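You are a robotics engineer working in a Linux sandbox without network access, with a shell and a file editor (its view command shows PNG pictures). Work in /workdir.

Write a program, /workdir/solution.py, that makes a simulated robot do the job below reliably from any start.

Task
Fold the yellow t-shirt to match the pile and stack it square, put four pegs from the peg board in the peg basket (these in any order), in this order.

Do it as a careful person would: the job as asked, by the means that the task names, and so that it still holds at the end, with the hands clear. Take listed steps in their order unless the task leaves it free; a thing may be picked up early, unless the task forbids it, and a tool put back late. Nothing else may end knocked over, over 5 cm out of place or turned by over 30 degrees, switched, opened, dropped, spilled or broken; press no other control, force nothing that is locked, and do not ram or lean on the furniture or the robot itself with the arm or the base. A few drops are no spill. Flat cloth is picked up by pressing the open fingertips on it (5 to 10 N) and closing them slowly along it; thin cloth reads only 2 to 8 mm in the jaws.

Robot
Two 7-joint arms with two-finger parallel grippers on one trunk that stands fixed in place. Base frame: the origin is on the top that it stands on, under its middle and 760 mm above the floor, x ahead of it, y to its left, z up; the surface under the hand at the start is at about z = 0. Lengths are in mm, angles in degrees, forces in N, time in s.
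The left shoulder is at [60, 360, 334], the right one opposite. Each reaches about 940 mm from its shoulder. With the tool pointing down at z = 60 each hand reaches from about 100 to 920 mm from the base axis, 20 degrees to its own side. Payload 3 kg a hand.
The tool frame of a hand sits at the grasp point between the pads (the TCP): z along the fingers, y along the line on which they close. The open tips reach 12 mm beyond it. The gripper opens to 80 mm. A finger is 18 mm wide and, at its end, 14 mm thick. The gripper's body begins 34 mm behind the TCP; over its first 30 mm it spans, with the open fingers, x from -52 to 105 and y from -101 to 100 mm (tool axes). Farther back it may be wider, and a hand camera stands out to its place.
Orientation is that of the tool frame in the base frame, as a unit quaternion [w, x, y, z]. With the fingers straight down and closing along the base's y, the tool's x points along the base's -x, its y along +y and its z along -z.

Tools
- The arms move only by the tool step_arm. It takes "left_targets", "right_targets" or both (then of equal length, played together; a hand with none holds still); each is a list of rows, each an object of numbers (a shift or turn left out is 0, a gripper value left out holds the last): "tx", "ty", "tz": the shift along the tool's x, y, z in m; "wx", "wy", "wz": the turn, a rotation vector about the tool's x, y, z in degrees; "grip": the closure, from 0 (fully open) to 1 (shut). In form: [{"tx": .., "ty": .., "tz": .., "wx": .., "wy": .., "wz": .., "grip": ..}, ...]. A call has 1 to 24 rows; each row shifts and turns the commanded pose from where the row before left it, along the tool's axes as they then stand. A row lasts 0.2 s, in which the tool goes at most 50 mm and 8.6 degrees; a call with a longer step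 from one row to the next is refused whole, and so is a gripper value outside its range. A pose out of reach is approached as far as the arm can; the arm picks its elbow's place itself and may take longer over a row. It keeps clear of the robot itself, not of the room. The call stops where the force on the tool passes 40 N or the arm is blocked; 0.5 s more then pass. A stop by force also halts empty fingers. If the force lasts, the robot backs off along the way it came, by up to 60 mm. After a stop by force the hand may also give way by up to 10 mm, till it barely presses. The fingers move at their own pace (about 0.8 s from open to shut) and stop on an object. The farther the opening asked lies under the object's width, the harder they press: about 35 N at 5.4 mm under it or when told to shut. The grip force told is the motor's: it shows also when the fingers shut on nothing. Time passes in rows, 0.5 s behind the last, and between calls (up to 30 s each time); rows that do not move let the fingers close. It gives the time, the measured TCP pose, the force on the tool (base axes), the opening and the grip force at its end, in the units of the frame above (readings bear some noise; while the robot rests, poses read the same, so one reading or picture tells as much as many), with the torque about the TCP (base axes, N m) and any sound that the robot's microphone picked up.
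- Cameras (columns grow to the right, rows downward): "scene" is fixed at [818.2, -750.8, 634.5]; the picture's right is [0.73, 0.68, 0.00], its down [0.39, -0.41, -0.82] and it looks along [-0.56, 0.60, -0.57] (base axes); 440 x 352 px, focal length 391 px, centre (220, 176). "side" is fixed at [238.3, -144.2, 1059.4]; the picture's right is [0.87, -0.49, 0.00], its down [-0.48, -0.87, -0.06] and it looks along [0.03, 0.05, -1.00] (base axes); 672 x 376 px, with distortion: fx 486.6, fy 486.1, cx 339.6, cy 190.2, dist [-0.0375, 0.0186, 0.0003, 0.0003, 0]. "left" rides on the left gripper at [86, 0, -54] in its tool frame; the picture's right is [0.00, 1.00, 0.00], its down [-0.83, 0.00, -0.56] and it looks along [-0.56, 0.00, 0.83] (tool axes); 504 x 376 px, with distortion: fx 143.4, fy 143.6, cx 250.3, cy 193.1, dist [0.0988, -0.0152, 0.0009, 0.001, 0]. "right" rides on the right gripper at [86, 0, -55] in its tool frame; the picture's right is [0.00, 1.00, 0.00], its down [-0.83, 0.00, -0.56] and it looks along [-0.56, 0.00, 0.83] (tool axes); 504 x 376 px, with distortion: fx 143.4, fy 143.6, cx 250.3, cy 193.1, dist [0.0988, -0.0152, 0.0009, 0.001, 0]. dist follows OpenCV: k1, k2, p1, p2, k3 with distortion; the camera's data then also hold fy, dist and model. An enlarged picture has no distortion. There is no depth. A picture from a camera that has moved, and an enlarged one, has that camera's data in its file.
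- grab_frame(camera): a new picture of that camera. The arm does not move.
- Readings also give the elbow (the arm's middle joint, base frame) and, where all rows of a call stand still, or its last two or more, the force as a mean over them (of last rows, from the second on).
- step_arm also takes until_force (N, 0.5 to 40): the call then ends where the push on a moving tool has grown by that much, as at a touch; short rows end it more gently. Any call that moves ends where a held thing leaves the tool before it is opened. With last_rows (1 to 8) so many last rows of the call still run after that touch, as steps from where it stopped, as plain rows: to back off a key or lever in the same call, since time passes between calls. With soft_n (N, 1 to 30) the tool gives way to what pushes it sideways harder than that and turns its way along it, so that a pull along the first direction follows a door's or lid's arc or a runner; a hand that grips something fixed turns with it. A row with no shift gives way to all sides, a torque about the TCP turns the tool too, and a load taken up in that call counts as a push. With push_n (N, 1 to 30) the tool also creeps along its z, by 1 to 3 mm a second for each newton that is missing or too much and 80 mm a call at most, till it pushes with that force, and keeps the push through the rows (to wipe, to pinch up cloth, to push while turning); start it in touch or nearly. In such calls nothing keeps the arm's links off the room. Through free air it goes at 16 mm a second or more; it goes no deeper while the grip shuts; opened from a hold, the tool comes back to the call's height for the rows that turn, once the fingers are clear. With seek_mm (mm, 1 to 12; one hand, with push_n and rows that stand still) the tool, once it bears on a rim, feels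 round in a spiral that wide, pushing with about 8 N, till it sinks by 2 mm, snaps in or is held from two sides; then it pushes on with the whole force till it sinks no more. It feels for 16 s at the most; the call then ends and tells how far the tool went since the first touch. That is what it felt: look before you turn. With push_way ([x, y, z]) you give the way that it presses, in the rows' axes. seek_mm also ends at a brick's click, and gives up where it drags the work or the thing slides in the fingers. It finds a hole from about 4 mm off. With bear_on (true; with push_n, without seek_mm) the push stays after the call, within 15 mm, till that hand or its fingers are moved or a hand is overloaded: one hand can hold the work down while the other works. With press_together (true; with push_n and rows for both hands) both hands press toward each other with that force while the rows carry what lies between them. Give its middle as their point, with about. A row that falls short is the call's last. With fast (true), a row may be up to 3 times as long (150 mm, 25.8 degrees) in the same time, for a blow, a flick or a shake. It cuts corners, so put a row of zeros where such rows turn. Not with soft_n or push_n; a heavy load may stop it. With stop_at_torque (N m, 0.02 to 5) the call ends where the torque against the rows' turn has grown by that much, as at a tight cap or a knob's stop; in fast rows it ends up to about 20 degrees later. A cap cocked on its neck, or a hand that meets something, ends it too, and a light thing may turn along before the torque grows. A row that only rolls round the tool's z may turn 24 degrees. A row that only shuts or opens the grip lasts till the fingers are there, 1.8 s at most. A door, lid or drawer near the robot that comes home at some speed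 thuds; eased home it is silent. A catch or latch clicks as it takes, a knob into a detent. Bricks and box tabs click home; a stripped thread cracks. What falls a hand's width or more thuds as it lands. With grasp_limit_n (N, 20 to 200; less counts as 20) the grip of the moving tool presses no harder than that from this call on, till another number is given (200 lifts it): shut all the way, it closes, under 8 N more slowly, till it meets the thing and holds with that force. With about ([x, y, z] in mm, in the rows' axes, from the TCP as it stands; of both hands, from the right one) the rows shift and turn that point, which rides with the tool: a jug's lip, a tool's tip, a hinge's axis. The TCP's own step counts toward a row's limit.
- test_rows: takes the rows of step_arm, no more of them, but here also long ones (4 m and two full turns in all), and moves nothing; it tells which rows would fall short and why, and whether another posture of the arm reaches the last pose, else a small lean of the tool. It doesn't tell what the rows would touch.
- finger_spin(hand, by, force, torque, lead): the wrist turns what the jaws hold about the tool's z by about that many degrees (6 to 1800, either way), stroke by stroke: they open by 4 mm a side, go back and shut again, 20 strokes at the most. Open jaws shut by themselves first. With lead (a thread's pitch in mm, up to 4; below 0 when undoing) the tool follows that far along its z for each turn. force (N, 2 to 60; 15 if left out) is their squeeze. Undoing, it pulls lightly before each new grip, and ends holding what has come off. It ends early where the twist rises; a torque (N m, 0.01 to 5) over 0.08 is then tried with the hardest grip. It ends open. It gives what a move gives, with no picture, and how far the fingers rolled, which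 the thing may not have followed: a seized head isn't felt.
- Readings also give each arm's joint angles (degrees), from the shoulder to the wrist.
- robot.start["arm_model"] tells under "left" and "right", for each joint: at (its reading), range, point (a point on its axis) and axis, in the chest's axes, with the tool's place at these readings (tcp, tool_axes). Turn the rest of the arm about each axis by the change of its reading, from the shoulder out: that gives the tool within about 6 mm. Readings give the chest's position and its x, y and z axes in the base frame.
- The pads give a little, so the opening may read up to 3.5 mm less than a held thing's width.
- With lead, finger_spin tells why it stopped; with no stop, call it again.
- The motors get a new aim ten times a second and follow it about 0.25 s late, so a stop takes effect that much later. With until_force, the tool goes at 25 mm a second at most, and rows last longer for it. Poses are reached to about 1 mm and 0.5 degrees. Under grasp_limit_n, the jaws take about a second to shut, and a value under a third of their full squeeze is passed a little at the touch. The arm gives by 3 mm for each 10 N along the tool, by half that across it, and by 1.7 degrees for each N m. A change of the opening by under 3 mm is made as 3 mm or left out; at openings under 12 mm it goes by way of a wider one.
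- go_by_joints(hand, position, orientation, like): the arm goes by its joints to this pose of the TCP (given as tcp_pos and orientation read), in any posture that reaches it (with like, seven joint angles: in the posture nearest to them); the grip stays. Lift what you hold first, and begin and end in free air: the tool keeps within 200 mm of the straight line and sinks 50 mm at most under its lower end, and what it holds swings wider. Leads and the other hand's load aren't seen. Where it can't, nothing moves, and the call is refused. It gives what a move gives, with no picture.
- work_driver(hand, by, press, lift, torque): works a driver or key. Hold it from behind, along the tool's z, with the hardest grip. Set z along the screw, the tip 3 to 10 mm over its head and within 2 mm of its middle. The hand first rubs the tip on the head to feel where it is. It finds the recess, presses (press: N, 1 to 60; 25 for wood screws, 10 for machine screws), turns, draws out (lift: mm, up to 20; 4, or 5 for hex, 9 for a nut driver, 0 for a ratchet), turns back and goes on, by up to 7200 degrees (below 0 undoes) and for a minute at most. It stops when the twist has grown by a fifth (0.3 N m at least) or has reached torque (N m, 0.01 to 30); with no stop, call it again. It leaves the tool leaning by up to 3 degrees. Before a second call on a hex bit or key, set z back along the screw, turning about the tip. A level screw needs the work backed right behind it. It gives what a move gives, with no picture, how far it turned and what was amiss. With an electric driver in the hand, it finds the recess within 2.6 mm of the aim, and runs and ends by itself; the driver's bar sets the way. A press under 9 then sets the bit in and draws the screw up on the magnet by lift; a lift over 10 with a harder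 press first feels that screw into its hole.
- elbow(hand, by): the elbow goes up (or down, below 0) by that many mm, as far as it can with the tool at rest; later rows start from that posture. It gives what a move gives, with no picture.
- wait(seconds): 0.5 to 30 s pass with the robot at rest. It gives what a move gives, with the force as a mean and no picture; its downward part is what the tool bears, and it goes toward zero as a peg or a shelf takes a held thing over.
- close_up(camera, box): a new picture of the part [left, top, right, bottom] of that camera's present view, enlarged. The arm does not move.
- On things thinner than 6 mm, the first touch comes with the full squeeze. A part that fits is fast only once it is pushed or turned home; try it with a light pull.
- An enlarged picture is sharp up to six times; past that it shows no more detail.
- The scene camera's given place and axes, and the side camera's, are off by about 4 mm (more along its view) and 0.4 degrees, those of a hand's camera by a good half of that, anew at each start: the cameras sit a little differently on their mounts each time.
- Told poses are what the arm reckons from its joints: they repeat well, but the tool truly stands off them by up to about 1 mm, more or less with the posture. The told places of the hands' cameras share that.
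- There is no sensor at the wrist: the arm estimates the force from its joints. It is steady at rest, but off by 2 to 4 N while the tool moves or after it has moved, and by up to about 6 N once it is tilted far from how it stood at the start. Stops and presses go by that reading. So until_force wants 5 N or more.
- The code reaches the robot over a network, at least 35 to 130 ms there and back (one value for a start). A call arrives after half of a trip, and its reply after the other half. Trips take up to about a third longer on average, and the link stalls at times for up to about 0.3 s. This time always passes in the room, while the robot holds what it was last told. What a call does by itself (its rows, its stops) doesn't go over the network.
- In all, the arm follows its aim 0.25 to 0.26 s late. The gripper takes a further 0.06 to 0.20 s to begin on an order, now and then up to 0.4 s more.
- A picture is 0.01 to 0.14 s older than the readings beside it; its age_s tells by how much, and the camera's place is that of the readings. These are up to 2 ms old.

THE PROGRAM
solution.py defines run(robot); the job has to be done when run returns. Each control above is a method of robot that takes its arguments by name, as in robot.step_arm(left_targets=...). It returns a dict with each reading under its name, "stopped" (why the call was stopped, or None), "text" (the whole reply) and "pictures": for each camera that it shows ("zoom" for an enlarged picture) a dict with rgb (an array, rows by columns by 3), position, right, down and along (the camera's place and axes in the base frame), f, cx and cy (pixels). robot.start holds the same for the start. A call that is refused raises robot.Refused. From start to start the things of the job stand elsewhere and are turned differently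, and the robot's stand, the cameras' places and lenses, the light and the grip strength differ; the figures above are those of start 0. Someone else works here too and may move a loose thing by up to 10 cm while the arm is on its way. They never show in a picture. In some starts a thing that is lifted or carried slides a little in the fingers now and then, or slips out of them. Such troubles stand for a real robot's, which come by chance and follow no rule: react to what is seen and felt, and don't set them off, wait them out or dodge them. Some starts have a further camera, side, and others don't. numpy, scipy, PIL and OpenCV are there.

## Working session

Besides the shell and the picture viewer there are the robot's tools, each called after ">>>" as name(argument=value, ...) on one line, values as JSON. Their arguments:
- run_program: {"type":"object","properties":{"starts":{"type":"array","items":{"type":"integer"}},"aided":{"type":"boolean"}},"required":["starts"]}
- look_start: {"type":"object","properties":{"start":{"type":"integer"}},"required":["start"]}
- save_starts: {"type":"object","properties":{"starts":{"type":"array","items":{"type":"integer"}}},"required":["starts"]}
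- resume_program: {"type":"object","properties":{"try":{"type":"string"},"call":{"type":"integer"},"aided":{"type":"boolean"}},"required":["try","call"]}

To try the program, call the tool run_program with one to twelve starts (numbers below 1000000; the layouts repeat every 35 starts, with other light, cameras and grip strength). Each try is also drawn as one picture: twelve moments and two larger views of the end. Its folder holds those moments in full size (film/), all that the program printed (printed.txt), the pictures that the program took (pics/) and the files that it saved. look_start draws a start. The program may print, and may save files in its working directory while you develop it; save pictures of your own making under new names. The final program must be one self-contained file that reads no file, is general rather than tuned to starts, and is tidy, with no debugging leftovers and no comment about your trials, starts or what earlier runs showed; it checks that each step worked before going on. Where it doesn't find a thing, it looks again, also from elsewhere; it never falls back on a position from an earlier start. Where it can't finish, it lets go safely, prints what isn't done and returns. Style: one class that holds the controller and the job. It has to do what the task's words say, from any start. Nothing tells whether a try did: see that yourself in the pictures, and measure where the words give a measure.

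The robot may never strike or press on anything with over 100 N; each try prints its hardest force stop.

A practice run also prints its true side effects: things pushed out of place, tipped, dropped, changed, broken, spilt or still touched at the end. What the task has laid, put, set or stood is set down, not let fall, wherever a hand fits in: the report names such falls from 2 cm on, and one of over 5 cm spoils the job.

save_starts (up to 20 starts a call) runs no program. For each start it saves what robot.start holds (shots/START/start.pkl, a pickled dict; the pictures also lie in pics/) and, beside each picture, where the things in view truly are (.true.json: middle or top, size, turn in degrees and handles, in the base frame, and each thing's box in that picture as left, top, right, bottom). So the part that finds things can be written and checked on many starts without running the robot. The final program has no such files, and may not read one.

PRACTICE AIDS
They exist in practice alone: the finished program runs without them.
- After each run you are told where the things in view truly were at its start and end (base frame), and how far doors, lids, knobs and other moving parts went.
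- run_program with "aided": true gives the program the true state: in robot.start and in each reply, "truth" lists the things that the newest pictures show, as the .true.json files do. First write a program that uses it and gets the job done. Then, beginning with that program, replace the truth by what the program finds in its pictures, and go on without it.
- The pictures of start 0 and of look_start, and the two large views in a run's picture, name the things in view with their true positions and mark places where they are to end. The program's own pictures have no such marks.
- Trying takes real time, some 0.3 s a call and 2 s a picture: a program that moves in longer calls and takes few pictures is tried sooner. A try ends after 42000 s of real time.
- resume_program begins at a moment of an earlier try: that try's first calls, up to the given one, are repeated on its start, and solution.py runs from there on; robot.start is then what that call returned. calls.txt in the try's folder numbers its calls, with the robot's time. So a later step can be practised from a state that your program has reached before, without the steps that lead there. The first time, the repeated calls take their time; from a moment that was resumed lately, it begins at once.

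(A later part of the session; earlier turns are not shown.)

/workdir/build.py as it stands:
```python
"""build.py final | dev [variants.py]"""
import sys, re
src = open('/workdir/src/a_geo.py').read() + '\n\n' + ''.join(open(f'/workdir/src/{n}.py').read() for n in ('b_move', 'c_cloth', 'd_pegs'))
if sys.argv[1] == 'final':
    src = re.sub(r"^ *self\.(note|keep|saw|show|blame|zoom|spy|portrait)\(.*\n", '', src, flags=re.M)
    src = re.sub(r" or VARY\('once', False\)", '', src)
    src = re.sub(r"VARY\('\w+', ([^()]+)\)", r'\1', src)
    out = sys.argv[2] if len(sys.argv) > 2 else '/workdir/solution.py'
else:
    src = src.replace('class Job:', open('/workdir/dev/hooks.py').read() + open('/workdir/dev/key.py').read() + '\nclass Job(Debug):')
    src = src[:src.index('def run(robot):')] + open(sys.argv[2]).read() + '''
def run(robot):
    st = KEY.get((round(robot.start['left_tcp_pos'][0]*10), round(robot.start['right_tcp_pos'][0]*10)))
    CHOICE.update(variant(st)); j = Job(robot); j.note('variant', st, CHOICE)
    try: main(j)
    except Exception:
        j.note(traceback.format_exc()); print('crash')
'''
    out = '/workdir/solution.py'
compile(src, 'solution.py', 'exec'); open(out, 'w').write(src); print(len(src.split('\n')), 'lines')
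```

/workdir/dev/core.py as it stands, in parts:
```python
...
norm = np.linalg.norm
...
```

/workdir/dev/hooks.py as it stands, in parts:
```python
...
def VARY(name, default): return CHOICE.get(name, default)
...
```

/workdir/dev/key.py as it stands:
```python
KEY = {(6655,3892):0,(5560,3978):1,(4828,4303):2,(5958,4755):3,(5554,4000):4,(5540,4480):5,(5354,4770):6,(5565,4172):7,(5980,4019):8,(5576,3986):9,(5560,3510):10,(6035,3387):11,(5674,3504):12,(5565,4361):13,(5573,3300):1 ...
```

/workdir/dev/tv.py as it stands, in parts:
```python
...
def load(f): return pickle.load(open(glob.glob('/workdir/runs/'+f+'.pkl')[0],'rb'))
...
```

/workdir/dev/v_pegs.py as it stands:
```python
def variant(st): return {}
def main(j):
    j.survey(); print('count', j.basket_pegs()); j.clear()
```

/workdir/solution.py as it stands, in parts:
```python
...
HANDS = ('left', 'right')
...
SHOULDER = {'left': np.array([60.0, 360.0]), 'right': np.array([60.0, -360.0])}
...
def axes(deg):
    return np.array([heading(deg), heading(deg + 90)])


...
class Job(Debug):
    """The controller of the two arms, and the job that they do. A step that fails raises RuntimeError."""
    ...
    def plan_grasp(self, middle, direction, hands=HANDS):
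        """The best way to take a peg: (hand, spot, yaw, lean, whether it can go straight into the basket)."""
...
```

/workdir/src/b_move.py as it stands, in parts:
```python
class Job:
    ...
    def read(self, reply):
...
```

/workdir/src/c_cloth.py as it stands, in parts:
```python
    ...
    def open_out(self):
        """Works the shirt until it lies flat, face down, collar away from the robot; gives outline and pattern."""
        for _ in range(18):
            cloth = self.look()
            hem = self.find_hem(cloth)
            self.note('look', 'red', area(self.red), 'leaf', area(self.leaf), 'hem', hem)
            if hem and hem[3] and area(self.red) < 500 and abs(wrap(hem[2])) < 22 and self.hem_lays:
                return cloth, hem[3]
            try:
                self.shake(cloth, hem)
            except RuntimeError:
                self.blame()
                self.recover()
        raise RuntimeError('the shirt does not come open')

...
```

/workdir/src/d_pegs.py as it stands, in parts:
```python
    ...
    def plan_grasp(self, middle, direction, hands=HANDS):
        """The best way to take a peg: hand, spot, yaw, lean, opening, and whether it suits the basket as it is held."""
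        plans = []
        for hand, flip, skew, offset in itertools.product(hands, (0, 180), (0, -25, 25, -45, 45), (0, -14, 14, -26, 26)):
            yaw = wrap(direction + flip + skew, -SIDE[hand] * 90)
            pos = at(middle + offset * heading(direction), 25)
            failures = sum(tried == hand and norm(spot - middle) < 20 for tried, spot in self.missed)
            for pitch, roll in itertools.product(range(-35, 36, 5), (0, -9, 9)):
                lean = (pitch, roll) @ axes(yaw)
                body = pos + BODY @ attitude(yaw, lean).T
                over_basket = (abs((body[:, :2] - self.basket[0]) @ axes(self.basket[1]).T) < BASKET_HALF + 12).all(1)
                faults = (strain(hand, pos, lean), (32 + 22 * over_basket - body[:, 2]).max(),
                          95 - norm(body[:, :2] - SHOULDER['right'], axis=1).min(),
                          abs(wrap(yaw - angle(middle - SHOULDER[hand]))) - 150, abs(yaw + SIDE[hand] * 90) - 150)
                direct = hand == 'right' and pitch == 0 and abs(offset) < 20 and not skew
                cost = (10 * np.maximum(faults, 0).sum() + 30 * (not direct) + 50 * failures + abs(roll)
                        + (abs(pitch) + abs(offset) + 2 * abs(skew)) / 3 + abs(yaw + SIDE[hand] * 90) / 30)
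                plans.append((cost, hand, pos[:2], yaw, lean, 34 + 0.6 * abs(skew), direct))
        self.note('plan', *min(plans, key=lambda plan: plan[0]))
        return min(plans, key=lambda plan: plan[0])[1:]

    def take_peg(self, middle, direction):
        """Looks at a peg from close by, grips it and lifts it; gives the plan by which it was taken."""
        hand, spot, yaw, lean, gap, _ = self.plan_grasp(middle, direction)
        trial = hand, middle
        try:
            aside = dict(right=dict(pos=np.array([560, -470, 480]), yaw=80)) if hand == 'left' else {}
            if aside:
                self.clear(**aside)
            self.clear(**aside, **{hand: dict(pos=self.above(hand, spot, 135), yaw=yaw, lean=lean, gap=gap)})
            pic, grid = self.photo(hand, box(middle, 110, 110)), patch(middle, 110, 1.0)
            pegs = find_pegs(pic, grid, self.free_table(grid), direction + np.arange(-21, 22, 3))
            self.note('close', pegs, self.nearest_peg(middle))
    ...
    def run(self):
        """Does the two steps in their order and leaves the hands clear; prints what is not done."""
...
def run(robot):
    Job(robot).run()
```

```bash
cd /workdir; python3 build.py dev dev/v_pegs.py; cat > tmp/t1.py <<'E'
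import sys,os,glob,pickle,time; sys.path[:0]=['/workdir']; os.makedirs('/workdir/tmp/dry',exist_ok=True); os.chdir('/workdir/tmp/dry')
import solution as S; from solution import *
class R: 
    Refused=Exception
R.start=pickle.load(open(f'/workdir/shots/0/start.pkl','rb')); j=Job(R)
import json
for st in range(35):
    T={}
    for f in glob.glob(f'/workdir/shots/{st}/pics/*.true.json'):
        d=json.load(open(f)); d=d if isinstance(d,list) else d.get('things',d)
        for t in d:
            if 'centre' in t: T[(t['name'],*np.round(t['centre']))]=t
    b=[t for t in T.values() if t['name']=='peg basket']
    if not b: print(st,'no basket'); continue
    j.basket=np.array(b[0]['centre'][:2]),b[0]['yaw']; out=[]; log=[]; j.note=lambda *a:log.append(a[1]); t0=time.time()
    for t in T.values():
        if t['name']=='peg':
            p=np.array(t['centre'][:2]); 
            if norm(p-SHOULDER['right'])>270: continue
            o='%s r%d:'%(p.astype(int),norm(p-SHOULDER['right']))
            for hand in HANDS:
                h,spot,yaw,lean,gap,direct=j.plan_grasp(p,t['yaw'],[hand]); o+=' %s%s y%d l%s o%d g%d c%d'%(h[0],'*' if direct else '',yaw,(lean@axes(yaw).T).round().astype(int),norm(spot-p),gap,log[-1])
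            out.append(o)
    print(st,' | '.join(sorted(out)),round(time.time()-t0,1))
E
python3 tmp/t1.py
```

```text
1201 lines
0 [ 228 -240] r206: l y-99 l[0 0] o0 g34 c30 r y81 l[-30   0] o0 g34 c40 | [ 274 -243] r243: l y-92 l[0 0] o0 g34 c30 r y88 l[-20   0] o0 g34 c36 1.6
1 [ 282 -398] r225: l y-90 l[10  0] o0 g34 c33 r y45 l[-25   0] o0 g61 c69 0.7
2 [ 248 -344] r188: l y-82 l[ 0 -9] o0 g34 c39 r y-37 l[-30   0] o25 g61 c82 | [ 314 -383] r255: l y-124 l[10  0] o0 g34 c34 r* y56 l[0 9] o13 g34 c14 1.5
3 [ 272 -408] r217: l y-99 l[10  0] o0 g34 c33 r y56 l[-30   0] o26 g49 c66 | [ 314 -352] r254: l y-76 l[0 0] o0 g34 c30 r* y104 l[0 9] o14 g34 c19 1.5
4 [ 204 -263] r173: l y-185 l[0 0] o0 g34 c33 r y-5 l[-30   0] o25 g34 c51 | [ 271 -302] r218: l y-96 l[0 0] o0 g34 c30 r y84 l[-30   0] o13 g34 c44 | [ 317 -309] r262: l y-101 l[0 0] o0 g34 c30 r y79 l[-15   0] o13 g34 c40 2.2
5 [ 242 -381] r183: l y-171 l[0 0] o0 g34 c32 r y9 l[-30   0] o0 g34 c42 | [ 309 -382] r249: l y-85 l[5 0] o0 g34 c31 r y95 l[10  9] o0 g34 c42 1.4
6 [ 264 -371] r204: l y-44 l[0 0] o0 g34 c31 r y-44 l[-30   0] o0 g34 c44 0.7
7 [ 262 -387] r203: l y-90 l[5 0] o0 g34 c31 r y-45 l[-30   0] o0 g61 c74 | [ 311 -349] r251: l y-90 l[0 0] o0 g34 c30 r y90 l[-30   0] o14 g34 c44 1.3
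8 [ 270 -386] r211: l y-97 l[5 0] o0 g34 c31 r y58 l[-30   0] o25 g49 c66 | [ 316 -388] r257: l y-90 l[10  0] o0 g34 c33 r* y90 l[0 9] o0 g34 c9 1.6
9 [ 254 -325] r197: l y-172 l[0 0] o0 g34 c32 r y8 l[-30   0] o0 g34 c42 | [ 265 -253] r231: l y-80 l[0 0] o0 g34 c30 r y100 l[-30   0] o0 g34 c40 1.4
10 [ 279 -383] r220: l y-3 l[5 0] o0 g34 c34 r y-3 l[-20   0] o0 g34 c39 | [ 323 -299] r269: l y-93 l[0 0] o0 g34 c30 r* y87 l[0 9] o0 g34 c9 1.5
11 [ 275 -443] r230: l y-83 l[15  0] o25 g34 c43 r y97 l[10  9] o25 g34 c51 | [ 325 -408] r269: l y-77 l[15  0] o0 g34 c35 r* y103 l[0 9] o0 g34 c9 1.4
12 [ 250 -355] r190: l y-103 l[15  0] o26 g34 c46 r y52 l[-30   0] o26 g49 c66 | [ 307 -376] r247: l y-80 l[5 0] o0 g34 c32 r y100 l[10  9] o14 g34 c47 1.4
13 [ 248 -353] r188: l y-42 l[0 0] o0 g34 c31 r y-42 l[-30   0] o13 g34 c49 | [ 313 -382] r253: l y-87 l[5 0] o0 g34 c31 r* y93 l[0 9] o14 g34 c25 1.6
14 [ 276 -417] r223: l y-85 l[15  0] o0 g34 c35 r y-60 l[-25   0] o0 g49 c60 | [ 321 -409] r265: l y-78 l[15  0] o0 g34 c35 r* y102 l[0 9] o0 g34 c9 1.3
15 [ 278 -372] r218: l y-99 l[0 0] o0 g34 c30 r y56 l[-30   0] o0 g49 c57 | [ 320 -324] r262: l y-88 l[0 0] o0 g34 c30 r* y92 l[0 9] o0 g34 c9 1.5
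16 [ 249 -383] r190: l y-41 l[0 0] o0 g34 c31 r y-41 l[-30   0] o0 g34 c44 | [ 313 -368] r253: l y-83 l[5 0] o0 g34 c31 r* y97 l[0 9] o14 g34 c32 1.5
17 [ 267 -341] r207: l y-93 l[0 0] o0 g34 c30 r y62 l[-30   0] o14 g49 c62 | [ 313 -340] r253: l y-86 l[0 0] o0 g34 c30 r* y94 l[0 9] o0 g34 c39 1.4
18 [ 247 -355] r187: l y-119 l[10  0] o13 g34 c38 r y36 l[-30   0] o13 g49 c63 | [ 318 -367] r258: l y-95 l[5 0] o0 g34 c31 r* y85 l[0 9] o0 g34 c9 1.3
19 [ 265 -347] r205: l y-98 l[0 0] o0 g34 c30 r y57 l[-30   0] o13 g49 c62 | [ 310 -349] r250: l y-91 l[0 0] o0 g34 c30 r y89 l[-30   0] o0 g34 c42 1.2
20 [ 261 -397] r204: l y-177 l[0 9] o0 g34 c41 r y3 l[-25   0] o0 g34 c41 0.6
21 [ 260 -379] r200: l y-194 l[0 0] o0 g34 c33 r y-14 l[-25   0] o0 g34 c41 | [ 312 -292] r261: l y-96 l[0 0] o0 g34 c30 r* y84 l[0 9] o0 g34 c9 1.3
22 [ 256 -333] r197: l y-62 l[0 0] o13 g34 c35 r y-37 l[-30   0] o0 g49 c60 | [ 312 -373] r252: l y-99 l[5 0] o0 g34 c31 r y81 l[-30   0] o0 g34 c40 1.3
23 [ 283 -373] r223: l y-105 l[0 0] o0 g34 c30 r y75 l[-30   0] o26 g34 c49 | [ 316 -394] r258: l y-102 l[10  0] o0 g34 c33 r* y78 l[0 9] o0 g34 c9 1.4
24 [ 218 -322] r162: l y-207 l[5 0] o13 g61 c70 r y-27 l[-35   0] o26 g61 c109 | [ 278 -344] r218: l y-84 l[0 0] o0 g34 c30 r y-59 l[-30   0] o0 g49 c61 | [ 324 -341] r264: l y-89 l[0 0] o0 g34 c30 r y91 l[-30   0] o26 g34 c48 2.1
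25 [ 244 -369] r184: l y-215 l[0 0] o0 g34 c34 r y-35 l[-30   0] o13 g34 c48 | [ 311 -358] r251: l y-83 l[0 0] o0 g34 c30 r y97 l[10  9] o0 g34 c42 1.5
26 [ 276 -300] r224: l y-91 l[0 0] o0 g34 c30 r y89 l[-30   0] o14 g34 c44 | [ 322 -297] r269: l y-84 l[0 0] o0 g34 c30 r* y96 l[0 9] o0 g34 c9 1.4
27 [ 248 -374] r188: l y-117 l[5 0] o26 g34 c41 r y38 l[-30   0] o14 g49 c63 | [ 323 -391] r264: l y-83 l[10  0] o0 g34 c33 r* y97 l[0 9] o0 g34 c9 1.3
28 [ 272 -390] r214: l y-111 l[5 0] o0 g34 c32 r y44 l[-30   0] o0 g49 c58 | [ 316 -403] r259: l y-104 l[15  0] o0 g34 c35 r* y76 l[0 9] o0 g34 c9 1.2
29 [ 308 -368] r248: l y-72 l[0 0] o0 g34 c30 r y108 l[10  9] o0 g34 c42 0.6
30 [ 272 -365] r212: l y-81 l[0 0] o0 g34 c30 r y-56 l[-30   0] o0 g49 c61 | [ 316 -354] r256: l y-74 l[0 0] o0 g34 c30 r* y106 l[0 9] o13 g34 c14 1.4
31 [ 231 -287] r185: l y-101 l[0 0] o13 g34 c35 r y79 l[-30   0] o26 g34 c53 | [ 277 -292] r227: l y-94 l[0 0] o0 g34 c30 r y86 l[-30   0] o0 g34 c40 1.2
32 [ 273 -245] r242: l y-93 l[0 0] o0 g34 c30 r y87 l[-25   0] o0 g34 c38 0.5
33 [ 254 -437] r208: l y-101 l[15  0] o13 g34 c40 r y34 l[-30   0] o0 g61 c71 | [ 308 -391] r249: l y-79 l[10  0] o0 g34 c33 r y101 l[10  9] o0 g34 c42 1.2
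34 [ 287 -425] r236: l y-197 l[-30   0] o14 g34 c48 r y-17 l[-15   0] o0 g34 c38 | [ 315 -349] r255: l y-102 l[0 0] o0 g34 c30 r* y78 l[0 9] o13 g34 c14 1.1
```

```bash
cd /workdir; python3 - <<'E'
s=open('src/d_pegs.py').read()
s=s.replace("+ 50 * failures + abs(roll)","+ 50 * failures + abs(roll) + SPARE_LEFT")
s=s.replace(" + SPARE_LEFT","")
s=s.replace("hand, spot, yaw, lean, gap, _ = self.plan_grasp(middle, direction)\n        trial","hand, spot, yaw, lean, gap, _ = self.plan_grasp(middle, direction, VARY('hands', HANDS))\n        trial")
open('src/d_pegs.py','w').write(s)
s=open('src/c_cloth.py').read()
s=s.replace("for _ in range(18):","for _ in range(VARY('looks', 18)):")
open('src/c_cloth.py','w').write(s)
E
cat > dev/v13.py <<'E'
def variant(st):
    R=('right',)
    v={0:{},1:dict(land=75),2:dict(land=105,hands=R),33:dict(gap=30),8:dict(u=24,v=12),15:dict(draw=35,hands=R),16:dict(low=28,hands=R),19:dict(land=75,loose=24),24:{},27:{},26:{},9:dict(hands=R)}[st]
    return dict(v,once=True,attempts=1,looks=9)
def main(j): j.run()
E
python3 build.py dev dev/v13.py; cat tmp/dry9.py
```

```text
1203 lines
import sys,os,pickle,glob,json,numpy as np,cv2
sys.path[:0]=['/workdir','/workdir/dev']; os.chdir('/workdir/tmp/dry')
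from fake import Fake; import solution as S; from solution import *
S.DRY=True
def poly(P):
    m=np.zeros(GRID.shape[:2],np.uint8); cv2.fillPoly(m,[np.round((np.array(P)-ORIGIN)/CELL).astype(np.int32)],1); return m>0
half=[(0,155),(260,155),(237,181),(310,236),(390,130),(420,55)]
for run,pile in (('008_start9',((320,387),-17)),('008_start1',((394,300),15)),('008_start26',((395,399),-24)),('008_start4',((369,343),31)),('009_start19',((387,273),-10))):
    st=int(run[9:]); d=pickle.load(open(f'/workdir/runs/{run}/01_survey.pkl','rb'))
    r=Fake(st,lambda s,c:(d['pic'],d['truth'])); j=Job(r); j.keep=lambda *a,**k:None; j.survey(); print('==',st,j.edge,j.lane)
    m=j.look(); r.taut=440; j.shake(m,None); j.look(); r.taut=1e9; print('spread',r.r['time_s'])
    j.turn(np.array([340,j.mid+140]),np.array([350,j.mid-140])); j.look(); print('turn',r.r['time_s'],j.ends)
    j.lay_by_hem(j.ends[1],j.ends[0]); j.look(); print('lay',r.r['time_s'],j.ends)
    j.lay_by_hem(*j.ends); j.look(); print('lay2',r.r['time_s'],j.ends)
    e=j.ends; j.turn(*j.ends); j.look(); print('turn2',r.r['time_s'],j.ends)
    way=angle(e[0]-e[1])-90; o=np.mean(e,0)-12*heading(way); m=poly([o+(v,u)@axes(way) for v,u in half]+[o+(v,-u)@axes(way) for v,u in half[::-1]])
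    U=(GRID-o)@heading(way+90); ms=[m&(U<93),m&(abs(U)<93)]
    def look(z=0): j.overhead((360,j.mid),560,300,300); return ms.pop(0)
    j.look=look
    for h in HANDS: m=j.fold_side(h,m,o,way)
    print('flips',r.r['time_s']); j.lift_strip(m,way); j.lay_on_pile(np.array(pile[0],float),pile[1]); j.overhead(pile[0],480,230,230); print('stack',r.r['time_s'])
    j.take_back(np.array(pile[0],float),pile[1]); j.recover(); j.clear(); j.toss(m)
```

>>> run_program(starts=[0,1,2,33,8,15,16,19,24,27,26,9], aided=true)

```text
start 0: the program ran to its end; ended at 722 s after 376 calls; force stops 0; side effects: none; picture: runs/013_start0/film.png
truly, at the start (base frame, mm): yellow t-shirt middle [336.0, 53.0, 30.0], its own corners (two of the hem, then the upper outer ends) [[265.0, 45.0, 2.0], [320.0, 51.0, 1.0], [372.0, -49.0, 1.0], [276.0, 128.0, 1.0]], the middle of its top edge [423.0, 26.0, 4.0], 20% lying open; peg middle [274.0, -243.0, 18.0], turned 88.0 degrees; peg basket top [488.0, -311.0, 5.0], turned 89.0 degrees; peg middle [320.0, -246.0, 18.0], turned 83.0 degrees; peg middle [366.0, -249.0, 18.0], turned 90.0 degrees; peg middle [228.0, -240.0, 18.0], turned 81.0 degrees; peg basket middle [488.0, -311.0, 25.0], turned 89.0 degrees; peg board middle [297.0, -245.0, 5.0], turned 86.0 degrees
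truly, at the end (base frame, mm): yellow t-shirt middle [345.0, 397.0, 65.0], its own corners (two of the hem, then the upper outer ends) [[313.0, 345.0, 53.0], [305.0, 458.0, 56.0], [314.0, 345.0, 62.0], [371.0, 271.0, 40.0]], the middle of its top edge [225.0, 377.0, 27.0], 31% lying open; peg middle [505.0, -312.0, 13.0], turned 90.0 degrees; peg basket top [488.0, -311.0, 5.0], turned 88.0 degrees; peg middle [464.0, -325.0, 13.0], turned 88.0 degrees; peg middle [481.0, -287.0, 29.0], turned 0.0 degrees; peg middle [399.0, -43.0, 8.0], turned 80.0 degrees; folded blue t-shirt middle [347.0, 385.0, 41.0], turned 81.0 degrees; folded white t-shirt middle [347.0, 396.0, 20.0], turned 80.0 degrees; linen board middle [347.0, 387.0, 5.0], turned 81.0 degrees; peg basket middle [488.0, -311.0, 25.0], turned 88.0 degrees; peg board middle [297.0, -245.0, 5.0], turned 86.0 degrees
truly, parts that move: wooden tea box lid turns from 0 (shut) to 105 (open) degrees: -0 at the start, -0 to -0 on the way, -0 at the end
Not done: the shirt does not lie neatly on the pile.
Not done: only 3 of the four pegs were set down in the basket.

start 1: the program ran to its end; ended at 280 s after 139 calls; force stops 0; side effects: none; picture: runs/013_start1/film.png
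truly, at the start (base frame, mm): yellow t-shirt middle [368.0, -72.0, 30.0], its own corners (two of the hem, then the upper outer ends) [[439.0, -65.0, 2.0], [384.0, -71.0, 1.0], [332.0, 29.0, 1.0], [428.0, -148.0, 1.0]], the middle of its top edge [281.0, -46.0, 4.0], 20% lying open; peg middle [328.0, -394.0, 18.0], turned 97.0 degrees; peg basket top [540.0, -424.0, 5.0], turned 80.0 degrees; peg middle [374.0, -390.0, 18.0], turned 92.0 degrees; peg middle [419.0, -386.0, 18.0], turned 99.0 degrees; peg middle [282.0, -398.0, 18.0], turned 90.0 degrees; peg board middle [351.0, -392.0, 5.0], turned 95.0 degrees; peg basket middle [540.0, -424.0, 25.0], turned 80.0 degrees
truly, at the end (base frame, mm): yellow t-shirt middle [415.0, -31.0, 9.0], its own corners (two of the hem, then the upper outer ends) [[189.0, -22.0, 17.0], [192.0, 10.0, 18.0], [556.0, -31.0, 13.0], [526.0, 2.0, 41.0]], the middle of its top edge [608.0, -47.0, 4.0], 44% lying open; peg middle [565.0, -425.0, 13.0], turned 80.0 degrees; peg basket top [542.0, -424.0, 5.0], turned 80.0 degrees; peg middle [527.0, -422.0, 13.0], turned 80.0 degrees; peg middle [542.0, -409.0, 29.0], turned -10.0 degrees; peg middle [540.0, -449.0, 29.0], turned -10.0 degrees; folded blue t-shirt middle [394.0, 300.0, 41.0], turned 105.0 degrees; folded white t-shirt middle [390.0, 300.0, 20.0], turned 104.0 degrees; peg board middle [351.0, -392.0, 5.0], turned 95.0 degrees; linen board middle [393.0, 303.0, 5.0], turned 104.0 degrees; peg basket middle [542.0, -424.0, 25.0], turned 80.0 degrees; wooden tea box lid middle [250.0, 614.0, 71.0], turned to -0.0 degrees (shut 0.0, open 105.0); wooden tea box middle [250.0, 615.0, 34.0], turned 0.0 degrees
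truly, parts that move: wooden tea box lid turns from 0 (shut) to 105 (open) degrees: -0 at the start, -0 to -0 on the way, -0 at the end
Not done: the shirt does not lie neatly on the pile.

start 2: the program ran to its end; ended at 365 s after 173 calls; force stops 0; side effects: none; picture: runs/013_start2/film.png
truly, at the start (base frame, mm): yellow t-shirt middle [386.0, -47.0, 30.0], its own corners (two of the hem, then the upper outer ends) [[315.0, -55.0, 2.0], [370.0, -49.0, 1.0], [422.0, -149.0, 1.0], [326.0, 28.0, 1.0]], the middle of its top edge [473.0, -74.0, 4.0], 20% lying open; peg middle [248.0, -344.0, 16.0], turned -82.0 degrees; peg basket top [553.0, -372.0, 5.0], turned 89.0 degrees; peg middle [314.0, -383.0, 18.0], turned 56.0 degrees; peg middle [322.0, -506.0, 8.0], turned 147.0 degrees; peg middle [351.0, -410.0, 18.0], turned 51.0 degrees; peg board middle [332.0, -396.0, 5.0], turned 54.0 degrees; peg basket middle [553.0, -372.0, 25.0], turned 89.0 degrees
truly, at the end (base frame, mm): yellow t-shirt middle [389.0, 300.0, 69.0], its own corners (two of the hem, then the upper outer ends) [[338.0, 291.0, 58.0], [340.0, 346.0, 56.0], [338.0, 253.0, 77.0], [398.0, 210.0, 59.0]], the middle of its top edge [261.0, 299.0, 33.0], 26% lying open; peg middle [573.0, -375.0, 13.0], turned 90.0 degrees; peg basket top [555.0, -372.0, 5.0], turned 89.0 degrees; peg middle [533.0, -389.0, 13.0], turned 90.0 degrees; peg middle [554.0, -352.0, 29.0], turned 0.0 degrees; peg middle [557.0, -392.0, 29.0], turned 180.0 degrees; folded blue t-shirt middle [391.0, 307.0, 41.0], turned 89.0 degrees; folded white t-shirt middle [389.0, 314.0, 20.0], turned 87.0 degrees; peg board middle [332.0, -396.0, 5.0], turned 54.0 degrees; linen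 board middle [391.0, 310.0, 5.0], turned 88.0 degrees; peg basket middle [555.0, -372.0, 25.0], turned 89.0 degrees; wooden tea box lid middle [250.0, 614.0, 71.0], turned to -0.0 degrees (shut 0.0, open 105.0); wooden tea box middle [250.0, 615.0, 34.0], turned 0.0 degrees
truly, parts that move: wooden tea box lid turns from 0 (shut) to 105 (open) degrees: -0 at the start, -0 to -0 on the way, -0 at the end
Not done: the shirt does not lie neatly on the pile.

start 33: the program ran to its end; ended at 355 s after 169 calls; force stops 0; side effects: none; picture: runs/013_start33/film.png
truly, at the start (base frame, mm): yellow t-shirt middle [376.0, -44.0, 30.0], its own corners (two of the hem, then the upper outer ends) [[392.0, -7.0, 1.0], [395.0, -59.0, 1.0], [396.0, -157.0, 1.0], [317.0, -4.0, 1.0]], the middle of its top edge [390.0, -63.0, 46.0], 20% lying open; peg middle [308.0, -391.0, 18.0], turned 101.0 degrees; peg basket top [529.0, -421.0, 5.0], turned 84.0 degrees; peg middle [254.0, -437.0, 18.0], turned 79.0 degrees; peg middle [399.0, -377.0, 18.0], turned 103.0 degrees; peg middle [353.0, -384.0, 18.0], turned 96.0 degrees; peg board middle [330.0, -388.0, 5.0], turned 99.0 degrees; peg basket middle [529.0, -421.0, 25.0], turned 84.0 degrees
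truly, at the end (base frame, mm): yellow t-shirt middle [400.0, -62.0, 9.0], its own corners (two of the hem, then the upper outer ends) [[166.0, -52.0, 17.0], [189.0, -18.0, 13.0], [507.0, -105.0, 10.0], [499.0, -67.0, 25.0]], the middle of its top edge [595.0, -87.0, 2.0], 44% lying open; peg middle [547.0, -428.0, 13.0], turned 84.0 degrees; peg basket top [531.0, -422.0, 5.0], turned 84.0 degrees; peg middle [508.0, -425.0, 13.0], turned 86.0 degrees; peg middle [528.0, -401.0, 29.0], turned -6.0 degrees; peg middle [526.0, -442.0, 29.0], turned -8.0 degrees; folded blue t-shirt middle [431.0, 307.0, 41.0], turned 78.0 degrees; folded white t-shirt middle [431.0, 316.0, 20.0], turned 77.0 degrees; peg board middle [330.0, -388.0, 5.0], turned 99.0 degrees; linen board middle [431.0, 309.0, 5.0], turned 77.0 degrees; peg basket middle [531.0, -422.0, 25.0], turned 84.0 degrees; wooden tea box lid middle [250.0, 614.0, 71.0], turned to -0.0 degrees (shut 0.0, open 105.0); wooden tea box middle [250.0, 615.0, 34.0], turned 0.0 degrees
truly, parts that move: wooden tea box lid turns from 0 (shut) to 105 (open) degrees: -0 at the start, -0 to -0 on the way, -0 at the end
Not done: the shirt does not lie neatly on the pile.

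start 8: the program ran to its end; ended at 282 s after 138 calls; force stops 0; side effects: none; picture: runs/013_start8/film.png
truly, at the start (base frame, mm): yellow t-shirt middle [386.0, -47.0, 30.0], its own corners (two of the hem, then the upper outer ends) [[315.0, -55.0, 2.0], [370.0, -49.0, 1.0], [422.0, -149.0, 1.0], [326.0, 28.0, 1.0]], the middle of its top edge [473.0, -74.0, 4.0], 20% lying open; peg middle [316.0, -388.0, 18.0], turned 90.0 degrees; peg basket top [540.0, -375.0, 5.0], turned 100.0 degrees; peg middle [270.0, -386.0, 18.0], turned 83.0 degrees; peg middle [407.0, -391.0, 18.0], turned 92.0 degrees; peg middle [361.0, -389.0, 18.0], turned 85.0 degrees; peg board middle [338.0, -388.0, 5.0], turned 88.0 degrees; peg basket middle [540.0, -375.0, 25.0], turned 100.0 degrees
truly, at the end (base frame, mm): yellow t-shirt middle [415.0, 3.0, 8.0], its own corners (two of the hem, then the upper outer ends) [[212.0, -27.0, 7.0], [209.0, 44.0, 4.0], [538.0, -50.0, 6.0], [512.0, 33.0, 36.0]], the middle of its top edge [613.0, -10.0, 2.0], 48% lying open; peg middle [562.0, -373.0, 13.0], turned 100.0 degrees; peg basket top [542.0, -375.0, 5.0], turned 100.0 degrees; peg middle [525.0, -381.0, 13.0], turned 100.0 degrees; peg middle [534.0, -356.0, 29.0], turned 10.0 degrees; peg middle [545.0, -395.0, 29.0], turned 10.0 degrees; folded blue t-shirt middle [383.0, 322.0, 41.0], turned 84.0 degrees; folded white t-shirt middle [382.0, 332.0, 20.0], turned 83.0 degrees; peg board middle [338.0, -388.0, 5.0], turned 88.0 degrees; linen board middle [382.0, 324.0, 5.0], turned 84.0 degrees; peg basket middle [542.0, -375.0, 25.0], turned 100.0 degrees; wooden tea box lid middle [250.0, 614.0, 71.0], turned to -0.0 degrees (shut 0.0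, open 105.0); wooden tea box middle [250.0, 615.0, 34.0], turned 0.0 degrees
truly, parts that move: wooden tea box lid turns from 0 (shut) to 105 (open) degrees: -0 at the start, -0 to -0 on the way, -0 at the end
Not done: the shirt does not lie neatly on the pile.

start 15: the program ran to its end; ended at 769 s after 317 calls; force stops 2, the hardest at 54 N; side effects: none; picture: runs/013_start15/film.png
truly, at the start (base frame, mm): yellow t-shirt middle [368.0, -22.0, 30.0], its own corners (two of the hem, then the upper outer ends) [[439.0, -15.0, 2.0], [384.0, -21.0, 1.0], [332.0, 79.0, 1.0], [428.0, -98.0, 1.0]], the middle of its top edge [281.0, 4.0, 4.0], 20% lying open; peg middle [381.0, -391.0, 18.0], turned 0.0 degrees; peg basket top [533.0, -360.0, 5.0], turned 89.0 degrees; peg middle [278.0, -372.0, 18.0], turned -99.0 degrees; peg middle [366.0, -325.0, 18.0], turned 87.0 degrees; peg middle [320.0, -324.0, 18.0], turned 92.0 degrees; peg basket middle [533.0, -360.0, 25.0], turned 89.0 degrees; peg board middle [343.0, -325.0, 5.0], turned 90.0 degrees
truly, at the end (base frame, mm): yellow t-shirt middle [423.0, -7.0, 8.0], its own corners (two of the hem, then the upper outer ends) [[197.0, -37.0, 15.0], [203.0, -1.0, 21.0], [535.0, 47.0, 18.0], [484.0, -12.0, 25.0]], the middle of its top edge [618.0, 10.0, 4.0], 47% lying open; peg middle [553.0, -363.0, 13.0], turned 90.0 degrees; peg basket top [533.0, -360.0, 5.0], turned 88.0 degrees; peg middle [513.0, -361.0, 13.0], turned 90.0 degrees; peg middle [535.0, -334.0, 29.0], turned 178.0 degrees; peg middle [381.0, -391.0, 18.0], turned 0.0 degrees; folded blue t-shirt middle [426.0, 332.0, 41.0], turned 73.0 degrees; folded white t-shirt middle [427.0, 338.0, 20.0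], turned 71.0 degrees; linen board middle [426.0, 335.0, 5.0], turned 72.0 degrees; peg board middle [343.0, -325.0, 5.0], turned 90.0 degrees; peg basket middle [533.0, -360.0, 25.0], turned 88.0 degrees; wooden tea box lid middle [250.0, 664.0, 71.0], turned to -0.0 degrees (shut 0.0, open 105.0); wooden tea box middle [250.0, 665.0, 34.0], turned 0.0 degrees
truly, parts that move: wooden tea box lid turns from 0 (shut) to 105 (open) degrees: -0 at the start, -0 to -0 on the way, -0 at the end
Not done: the shirt does not lie neatly on the pile.
Not done: only 3 of the four pegs were set down in the basket.

start 16: the program ran to its end; ended at 268 s after 130 calls; force stops 0; side effects: none; picture: runs/013_start16/film.png
truly, at the start (base frame, mm): yellow t-shirt middle [386.0, -47.0, 30.0], its own corners (two of the hem, then the upper outer ends) [[315.0, -55.0, 2.0], [370.0, -49.0, 1.0], [422.0, -149.0, 1.0], [326.0, 28.0, 1.0]], the middle of its top edge [473.0, -74.0, 4.0], 20% lying open; peg middle [249.0, -383.0, 18.0], turned -41.0 degrees; peg basket top [526.0, -424.0, 5.0], turned 81.0 degrees; peg middle [313.0, -368.0, 18.0], turned 97.0 degrees; peg middle [419.0, -392.0, 18.0], turned 79.0 degrees; peg middle [358.0, -364.0, 18.0], turned 92.0 degrees; peg basket middle [526.0, -424.0, 25.0], turned 81.0 degrees; peg board middle [335.0, -366.0, 5.0], turned 95.0 degrees
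truly, at the end (base frame, mm): yellow t-shirt middle [411.0, -36.0, 10.0], its own corners (two of the hem, then the upper outer ends) [[189.0, -51.0, 3.0], [190.0, 1.0, 4.0], [514.0, -66.0, 14.0], [517.0, -13.0, 32.0]], the middle of its top edge [611.0, -47.0, 2.0], 43% lying open; peg middle [547.0, -433.0, 13.0], turned 82.0 degrees; peg basket top [527.0, -424.0, 5.0], turned 81.0 degrees; peg middle [508.0, -424.0, 13.0], turned 81.0 degrees; peg middle [540.0, -406.0, 29.0], turned -8.0 degrees; peg middle [527.0, -445.0, 29.0], turned 172.0 degrees; folded blue t-shirt middle [365.0, 276.0, 41.0], turned 78.0 degrees; peg board middle [336.0, -366.0, 5.0], turned 95.0 degrees; folded white t-shirt middle [365.0, 285.0, 20.0], turned 77.0 degrees; peg basket middle [527.0, -424.0, 25.0], turned 81.0 degrees; linen board middle [364.0, 277.0, 5.0], turned 78.0 degrees; wooden tea box lid middle [250.0, 614.0, 71.0], turned to -0.0 degrees (shut 0.0, open 105.0); wooden tea box middle [250.0, 615.0, 34.0], turned 0.0 degrees
truly, parts that move: wooden tea box lid turns from 0 (shut) to 105 (open) degrees: -0 at the start, -0 to -0 on the way, -0 at the end
Not done: the shirt does not lie neatly on the pile.

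start 19: the program ran to its end; ended at 350 s after 173 calls; force stops 0; side effects: none; picture: runs/013_start19/film.png
truly, at the start (base frame, mm): yellow t-shirt middle [386.0, -47.0, 30.0], its own corners (two of the hem, then the upper outer ends) [[315.0, -55.0, 2.0], [370.0, -49.0, 1.0], [422.0, -149.0, 1.0], [326.0, 28.0, 1.0]], the middle of its top edge [473.0, -74.0, 4.0], 20% lying open; peg middle [356.0, -352.0, 18.0], turned 84.0 degrees; peg basket top [531.0, -368.0, 5.0], turned 89.0 degrees; peg middle [310.0, -349.0, 18.0], turned 89.0 degrees; peg middle [402.0, -355.0, 18.0], turned 91.0 degrees; peg middle [265.0, -347.0, 18.0], turned 82.0 degrees; peg board middle [333.0, -351.0, 5.0], turned 87.0 degrees; peg basket middle [531.0, -368.0, 25.0], turned 89.0 degrees
truly, at the end (base frame, mm): yellow t-shirt middle [394.0, 272.0, 70.0], its own corners (two of the hem, then the upper outer ends) [[295.0, 218.0, 51.0], [342.0, 356.0, 55.0], [446.0, 278.0, 87.0], [383.0, 205.0, 73.0]], the middle of its top edge [283.0, 320.0, 52.0], 27% lying open; peg middle [551.0, -372.0, 13.0], turned 90.0 degrees; peg basket top [532.0, -368.0, 5.0], turned 89.0 degrees; peg middle [514.0, -371.0, 13.0], turned 90.0 degrees; peg middle [531.0, -348.0, 29.0], turned 1.0 degrees; peg middle [528.0, -388.0, 29.0], turned 0.0 degrees; folded blue t-shirt middle [406.0, 273.0, 41.0], turned 79.0 degrees; folded white t-shirt middle [406.0, 283.0, 20.0], turned 78.0 degrees; peg board middle [333.0, -351.0, 5.0], turned 87.0 degrees; peg basket middle [532.0, -368.0, 25.0], turned 89.0 degrees; linen board middle [407.0, 275.0, 5.0], turned 78.0 degrees; wooden tea box lid middle [250.0, 614.0, 71.0], turned to -0.0 degrees (shut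 0.0, open 105.0); wooden tea box middle [250.0, 615.0, 34.0], turned 0.0 degrees
truly, parts that move: wooden tea box lid turns from 0 (shut) to 105 (open) degrees: -0 at the start, -0 to -0 on the way, -0 at the end
Not done: the shirt does not lie neatly on the pile.

start 24: the program ran to its end; ended at 398 s after 191 calls; force stops 1, the hardest at 40 N; side effects: none; picture: runs/013_start24/film.png
truly, at the start (base frame, mm): yellow t-shirt middle [318.0, -22.0, 30.0], its own corners (two of the hem, then the upper outer ends) [[389.0, -15.0, 2.0], [334.0, -21.0, 1.0], [282.0, 79.0, 1.0], [378.0, -98.0, 1.0]], the middle of its top edge [231.0, 4.0, 4.0], 20% lying open; peg middle [218.0, -322.0, 18.0], turned -72.0 degrees; peg basket top [489.0, -353.0, 5.0], turned 83.0 degrees; peg middle [370.0, -338.0, 18.0], turned 98.0 degrees; peg middle [278.0, -344.0, 18.0], turned 96.0 degrees; peg middle [324.0, -341.0, 18.0], turned 91.0 degrees; peg basket middle [489.0, -353.0, 25.0], turned 83.0 degrees; peg board middle [301.0, -343.0, 5.0], turned 94.0 degrees
truly, at the end (base frame, mm): yellow t-shirt middle [348.0, -32.0, 16.0], its own corners (two of the hem, then the upper outer ends) [[128.0, 27.0, 12.0], [230.0, 40.0, 14.0], [297.0, -1.0, 10.0], [483.0, 70.0, 4.0]], the middle of its top edge [464.0, -71.0, 2.0], 35% lying open; peg middle [507.0, -358.0, 13.0], turned 84.0 degrees; peg basket top [490.0, -353.0, 5.0], turned 84.0 degrees; peg middle [466.0, -351.0, 13.0], turned 84.0 degrees; peg middle [489.0, -332.0, 29.0], turned -8.0 degrees; peg middle [485.0, -371.0, 29.0], turned -8.0 degrees; folded blue t-shirt middle [369.0, 343.0, 41.0], turned 121.0 degrees; folded white t-shirt middle [366.0, 350.0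, 20.0], turned 120.0 degrees; linen board middle [367.0, 345.0, 5.0], turned 120.0 degrees; peg basket middle [490.0, -353.0, 25.0], turned 84.0 degrees; peg board middle [301.0, -343.0, 5.0], turned 94.0 degrees; wooden tea box lid middle [200.0, 664.0, 71.0], turned to -0.0 degrees (shut 0.0, open 105.0)
truly, parts that move: wooden tea box lid turns from 0 (shut) to 105 (open) degrees: -0 at the start, -0 to -0 on the way, -0 at the end
Not done: the shirt does not lie neatly on the pile.

start 27: the program ran to its end; ended at 286 s after 142 calls; force stops 0; side effects: none; picture: runs/013_start27/film.png
truly, at the start (base frame, mm): yellow t-shirt middle [386.0, -47.0, 30.0], its own corners (two of the hem, then the upper outer ends) [[315.0, -55.0, 2.0], [370.0, -49.0, 1.0], [422.0, -149.0, 1.0], [326.0, 28.0, 1.0]], the middle of its top edge [473.0, -74.0, 4.0], 20% lying open; peg middle [248.0, -374.0, 16.0], turned -117.0 degrees; peg basket top [541.0, -413.0, 5.0], turned 95.0 degrees; peg middle [415.0, -384.0, 18.0], turned 99.0 degrees; peg middle [323.0, -391.0, 18.0], turned 97.0 degrees; peg middle [369.0, -387.0, 18.0], turned 92.0 degrees; peg basket middle [541.0, -413.0, 25.0], turned 95.0 degrees; peg board middle [346.0, -389.0, 5.0], turned 95.0 degrees; folded blue t-shirt middle [387.0, 281.0, 41.0], turned 83.0 degrees; folded white t-shirt middle [386.0, 292.0, 20.0], turned 81.0 degrees; linen board middle [387.0, 283.0, 5.0], turned 82.0 degrees
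truly, at the end (base frame, mm): yellow t-shirt middle [406.0, -30.0, 9.0], its own corners (two of the hem, then the upper outer ends) [[182.0, -10.0, 8.0], [189.0, 15.0, 15.0], [535.0, -84.0, 8.0], [514.0, -12.0, 36.0]], the middle of its top edge [602.0, -66.0, 3.0], 47% lying open; peg middle [559.0, -415.0, 13.0], turned 96.0 degrees; peg basket top [540.0, -413.0, 5.0], turned 95.0 degrees; peg middle [517.0, -417.0, 13.0], turned 94.0 degrees; peg middle [532.0, -390.0, 29.0], turned 6.0 degrees; peg middle [542.0, -432.0, 29.0], turned -175.0 degrees; folded blue t-shirt middle [387.0, 281.0, 41.0], turned 83.0 degrees; peg board middle [346.0, -389.0, 5.0], turned 95.0 degrees; folded white t-shirt middle [386.0, 292.0, 20.0], turned 81.0 degrees; linen board middle [387.0, 283.0, 5.0], turned 82.0 degrees; peg basket middle [540.0, -413.0, 25.0], turned 95.0 degrees; wooden tea box lid middle [250.0, 614.0, 71.0], turned to -0.0 degrees (shut 0.0, open 105.0); wooden tea box middle [250.0, 615.0, 34.0], turned 0.0 degrees
truly, parts that move: wooden tea box lid turns from 0 (shut) to 105 (open) degrees: -0 at the start, -0 to -0 on the way, -0 at the end
Not done: the shirt does not lie neatly on the pile.

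start 26: the program ran to its end; ended at 799 s after 339 calls; force stops 2, the hardest at 54 N; side effects: none; picture: runs/013_start26/film.png
truly, at the start (base frame, mm): yellow t-shirt middle [376.0, 56.0, 30.0], its own corners (two of the hem, then the upper outer ends) [[392.0, 93.0, 1.0], [395.0, 41.0, 1.0], [396.0, -57.0, 1.0], [317.0, 96.0, 1.0]], the middle of its top edge [390.0, 37.0, 46.0], 20% lying open; peg middle [322.0, -297.0, 18.0], turned 96.0 degrees; peg basket top [549.0, -271.0, 5.0], turned 87.0 degrees; peg middle [368.0, -294.0, 18.0], turned 91.0 degrees; peg middle [276.0, -300.0, 18.0], turned 89.0 degrees; peg middle [429.0, -259.0, 18.0], turned 108.0 degrees; peg basket middle [549.0, -271.0, 25.0], turned 87.0 degrees; peg board middle [345.0, -296.0, 5.0], turned 94.0 degrees
truly, at the end (base frame, mm): yellow t-shirt middle [382.0, -102.0, 9.0], its own corners (two of the hem, then the upper outer ends) [[541.0, 71.0, 14.0], [242.0, 79.0, 13.0], [211.0, -111.0, 8.0], [525.0, -172.0, 1.0]], the middle of its top edge [371.0, -111.0, 2.0], 63% lying open; peg middle [337.0, -315.0, 34.0], turned 2.0 degrees; peg basket top [559.0, -275.0, 5.0], turned 79.0 degrees; peg middle [370.0, -294.0, 18.0], turned 91.0 degrees; peg middle [276.0, -300.0, 18.0], turned 89.0 degrees; peg middle [322.0, -297.0, 18.0], turned 96.0 degrees; folded blue t-shirt middle [395.0, 399.0, 41.0], turned 66.0 degrees; folded white t-shirt middle [398.0, 399.0, 20.0], turned 64.0 degrees; linen board middle [396.0, 401.0, 5.0], turned 65.0 degrees; peg board middle [345.0, -296.0, 5.0], turned 94.0 degrees; peg basket middle [559.0, -275.0, 25.0], turned 79.0 degrees; wooden tea box lid middle [250.0, 714.0, 71.0], turned to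 -0.0 degrees (shut 0.0, open 105.0)
truly, parts that move: wooden tea box lid turns from 0 (shut) to 105 (open) degrees: -0 at the start, -0 to -0 on the way, -0 at the end
Not done: the shirt does not lie neatly on the pile.
Not done: only 1 of the four pegs were set down in the basket.

start 9: the program ran to its end; ended at 312 s after 148 calls; force stops 0; side effects: none; picture: runs/013_start9/film.png
truly, at the start (base frame, mm): yellow t-shirt middle [328.0, 24.0, 30.0], its own corners (two of the hem, then the upper outer ends) [[312.0, -13.0, 1.0], [309.0, 39.0, 1.0], [308.0, 137.0, 1.0], [387.0, -16.0, 1.0]], the middle of its top edge [314.0, 43.0, 46.0], 20% lying open; peg middle [356.0, -240.0, 18.0], turned 102.0 degrees; peg basket top [491.0, -280.0, 5.0], turned 97.0 degrees; peg middle [311.0, -247.0, 18.0], turned 95.0 degrees; peg middle [254.0, -325.0, 18.0], turned -172.0 degrees; peg middle [265.0, -253.0, 18.0], turned 100.0 degrees; peg basket middle [491.0, -280.0, 25.0], turned 97.0 degrees; peg board middle [288.0, -250.0, 5.0], turned 98.0 degrees
truly, at the end (base frame, mm): yellow t-shirt middle [371.0, 22.0, 10.0], its own corners (two of the hem, then the upper outer ends) [[142.0, -8.0, 24.0], [149.0, 46.0, 17.0], [495.0, 33.0, 16.0], [424.0, 10.0, 47.0]], the middle of its top edge [563.0, 8.0, 2.0], 43% lying open; peg middle [507.0, -281.0, 13.0], turned 98.0 degrees; peg basket top [492.0, -281.0, 5.0], turned 97.0 degrees; peg middle [470.0, -286.0, 13.0], turned 98.0 degrees; peg middle [486.0, -259.0, 29.0], turned 6.0 degrees; peg middle [490.0, -298.0, 29.0], turned -174.0 degrees; folded blue t-shirt middle [320.0, 387.0, 41.0], turned 73.0 degrees; folded white t-shirt middle [321.0, 393.0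, 20.0], turned 72.0 degrees; linen board middle [321.0, 390.0, 5.0], turned 72.0 degrees; peg basket middle [492.0, -281.0, 25.0], turned 97.0 degrees; peg board middle [288.0, -250.0, 5.0], turned 98.0 degrees
Not done: the shirt does not lie neatly on the pile.
```

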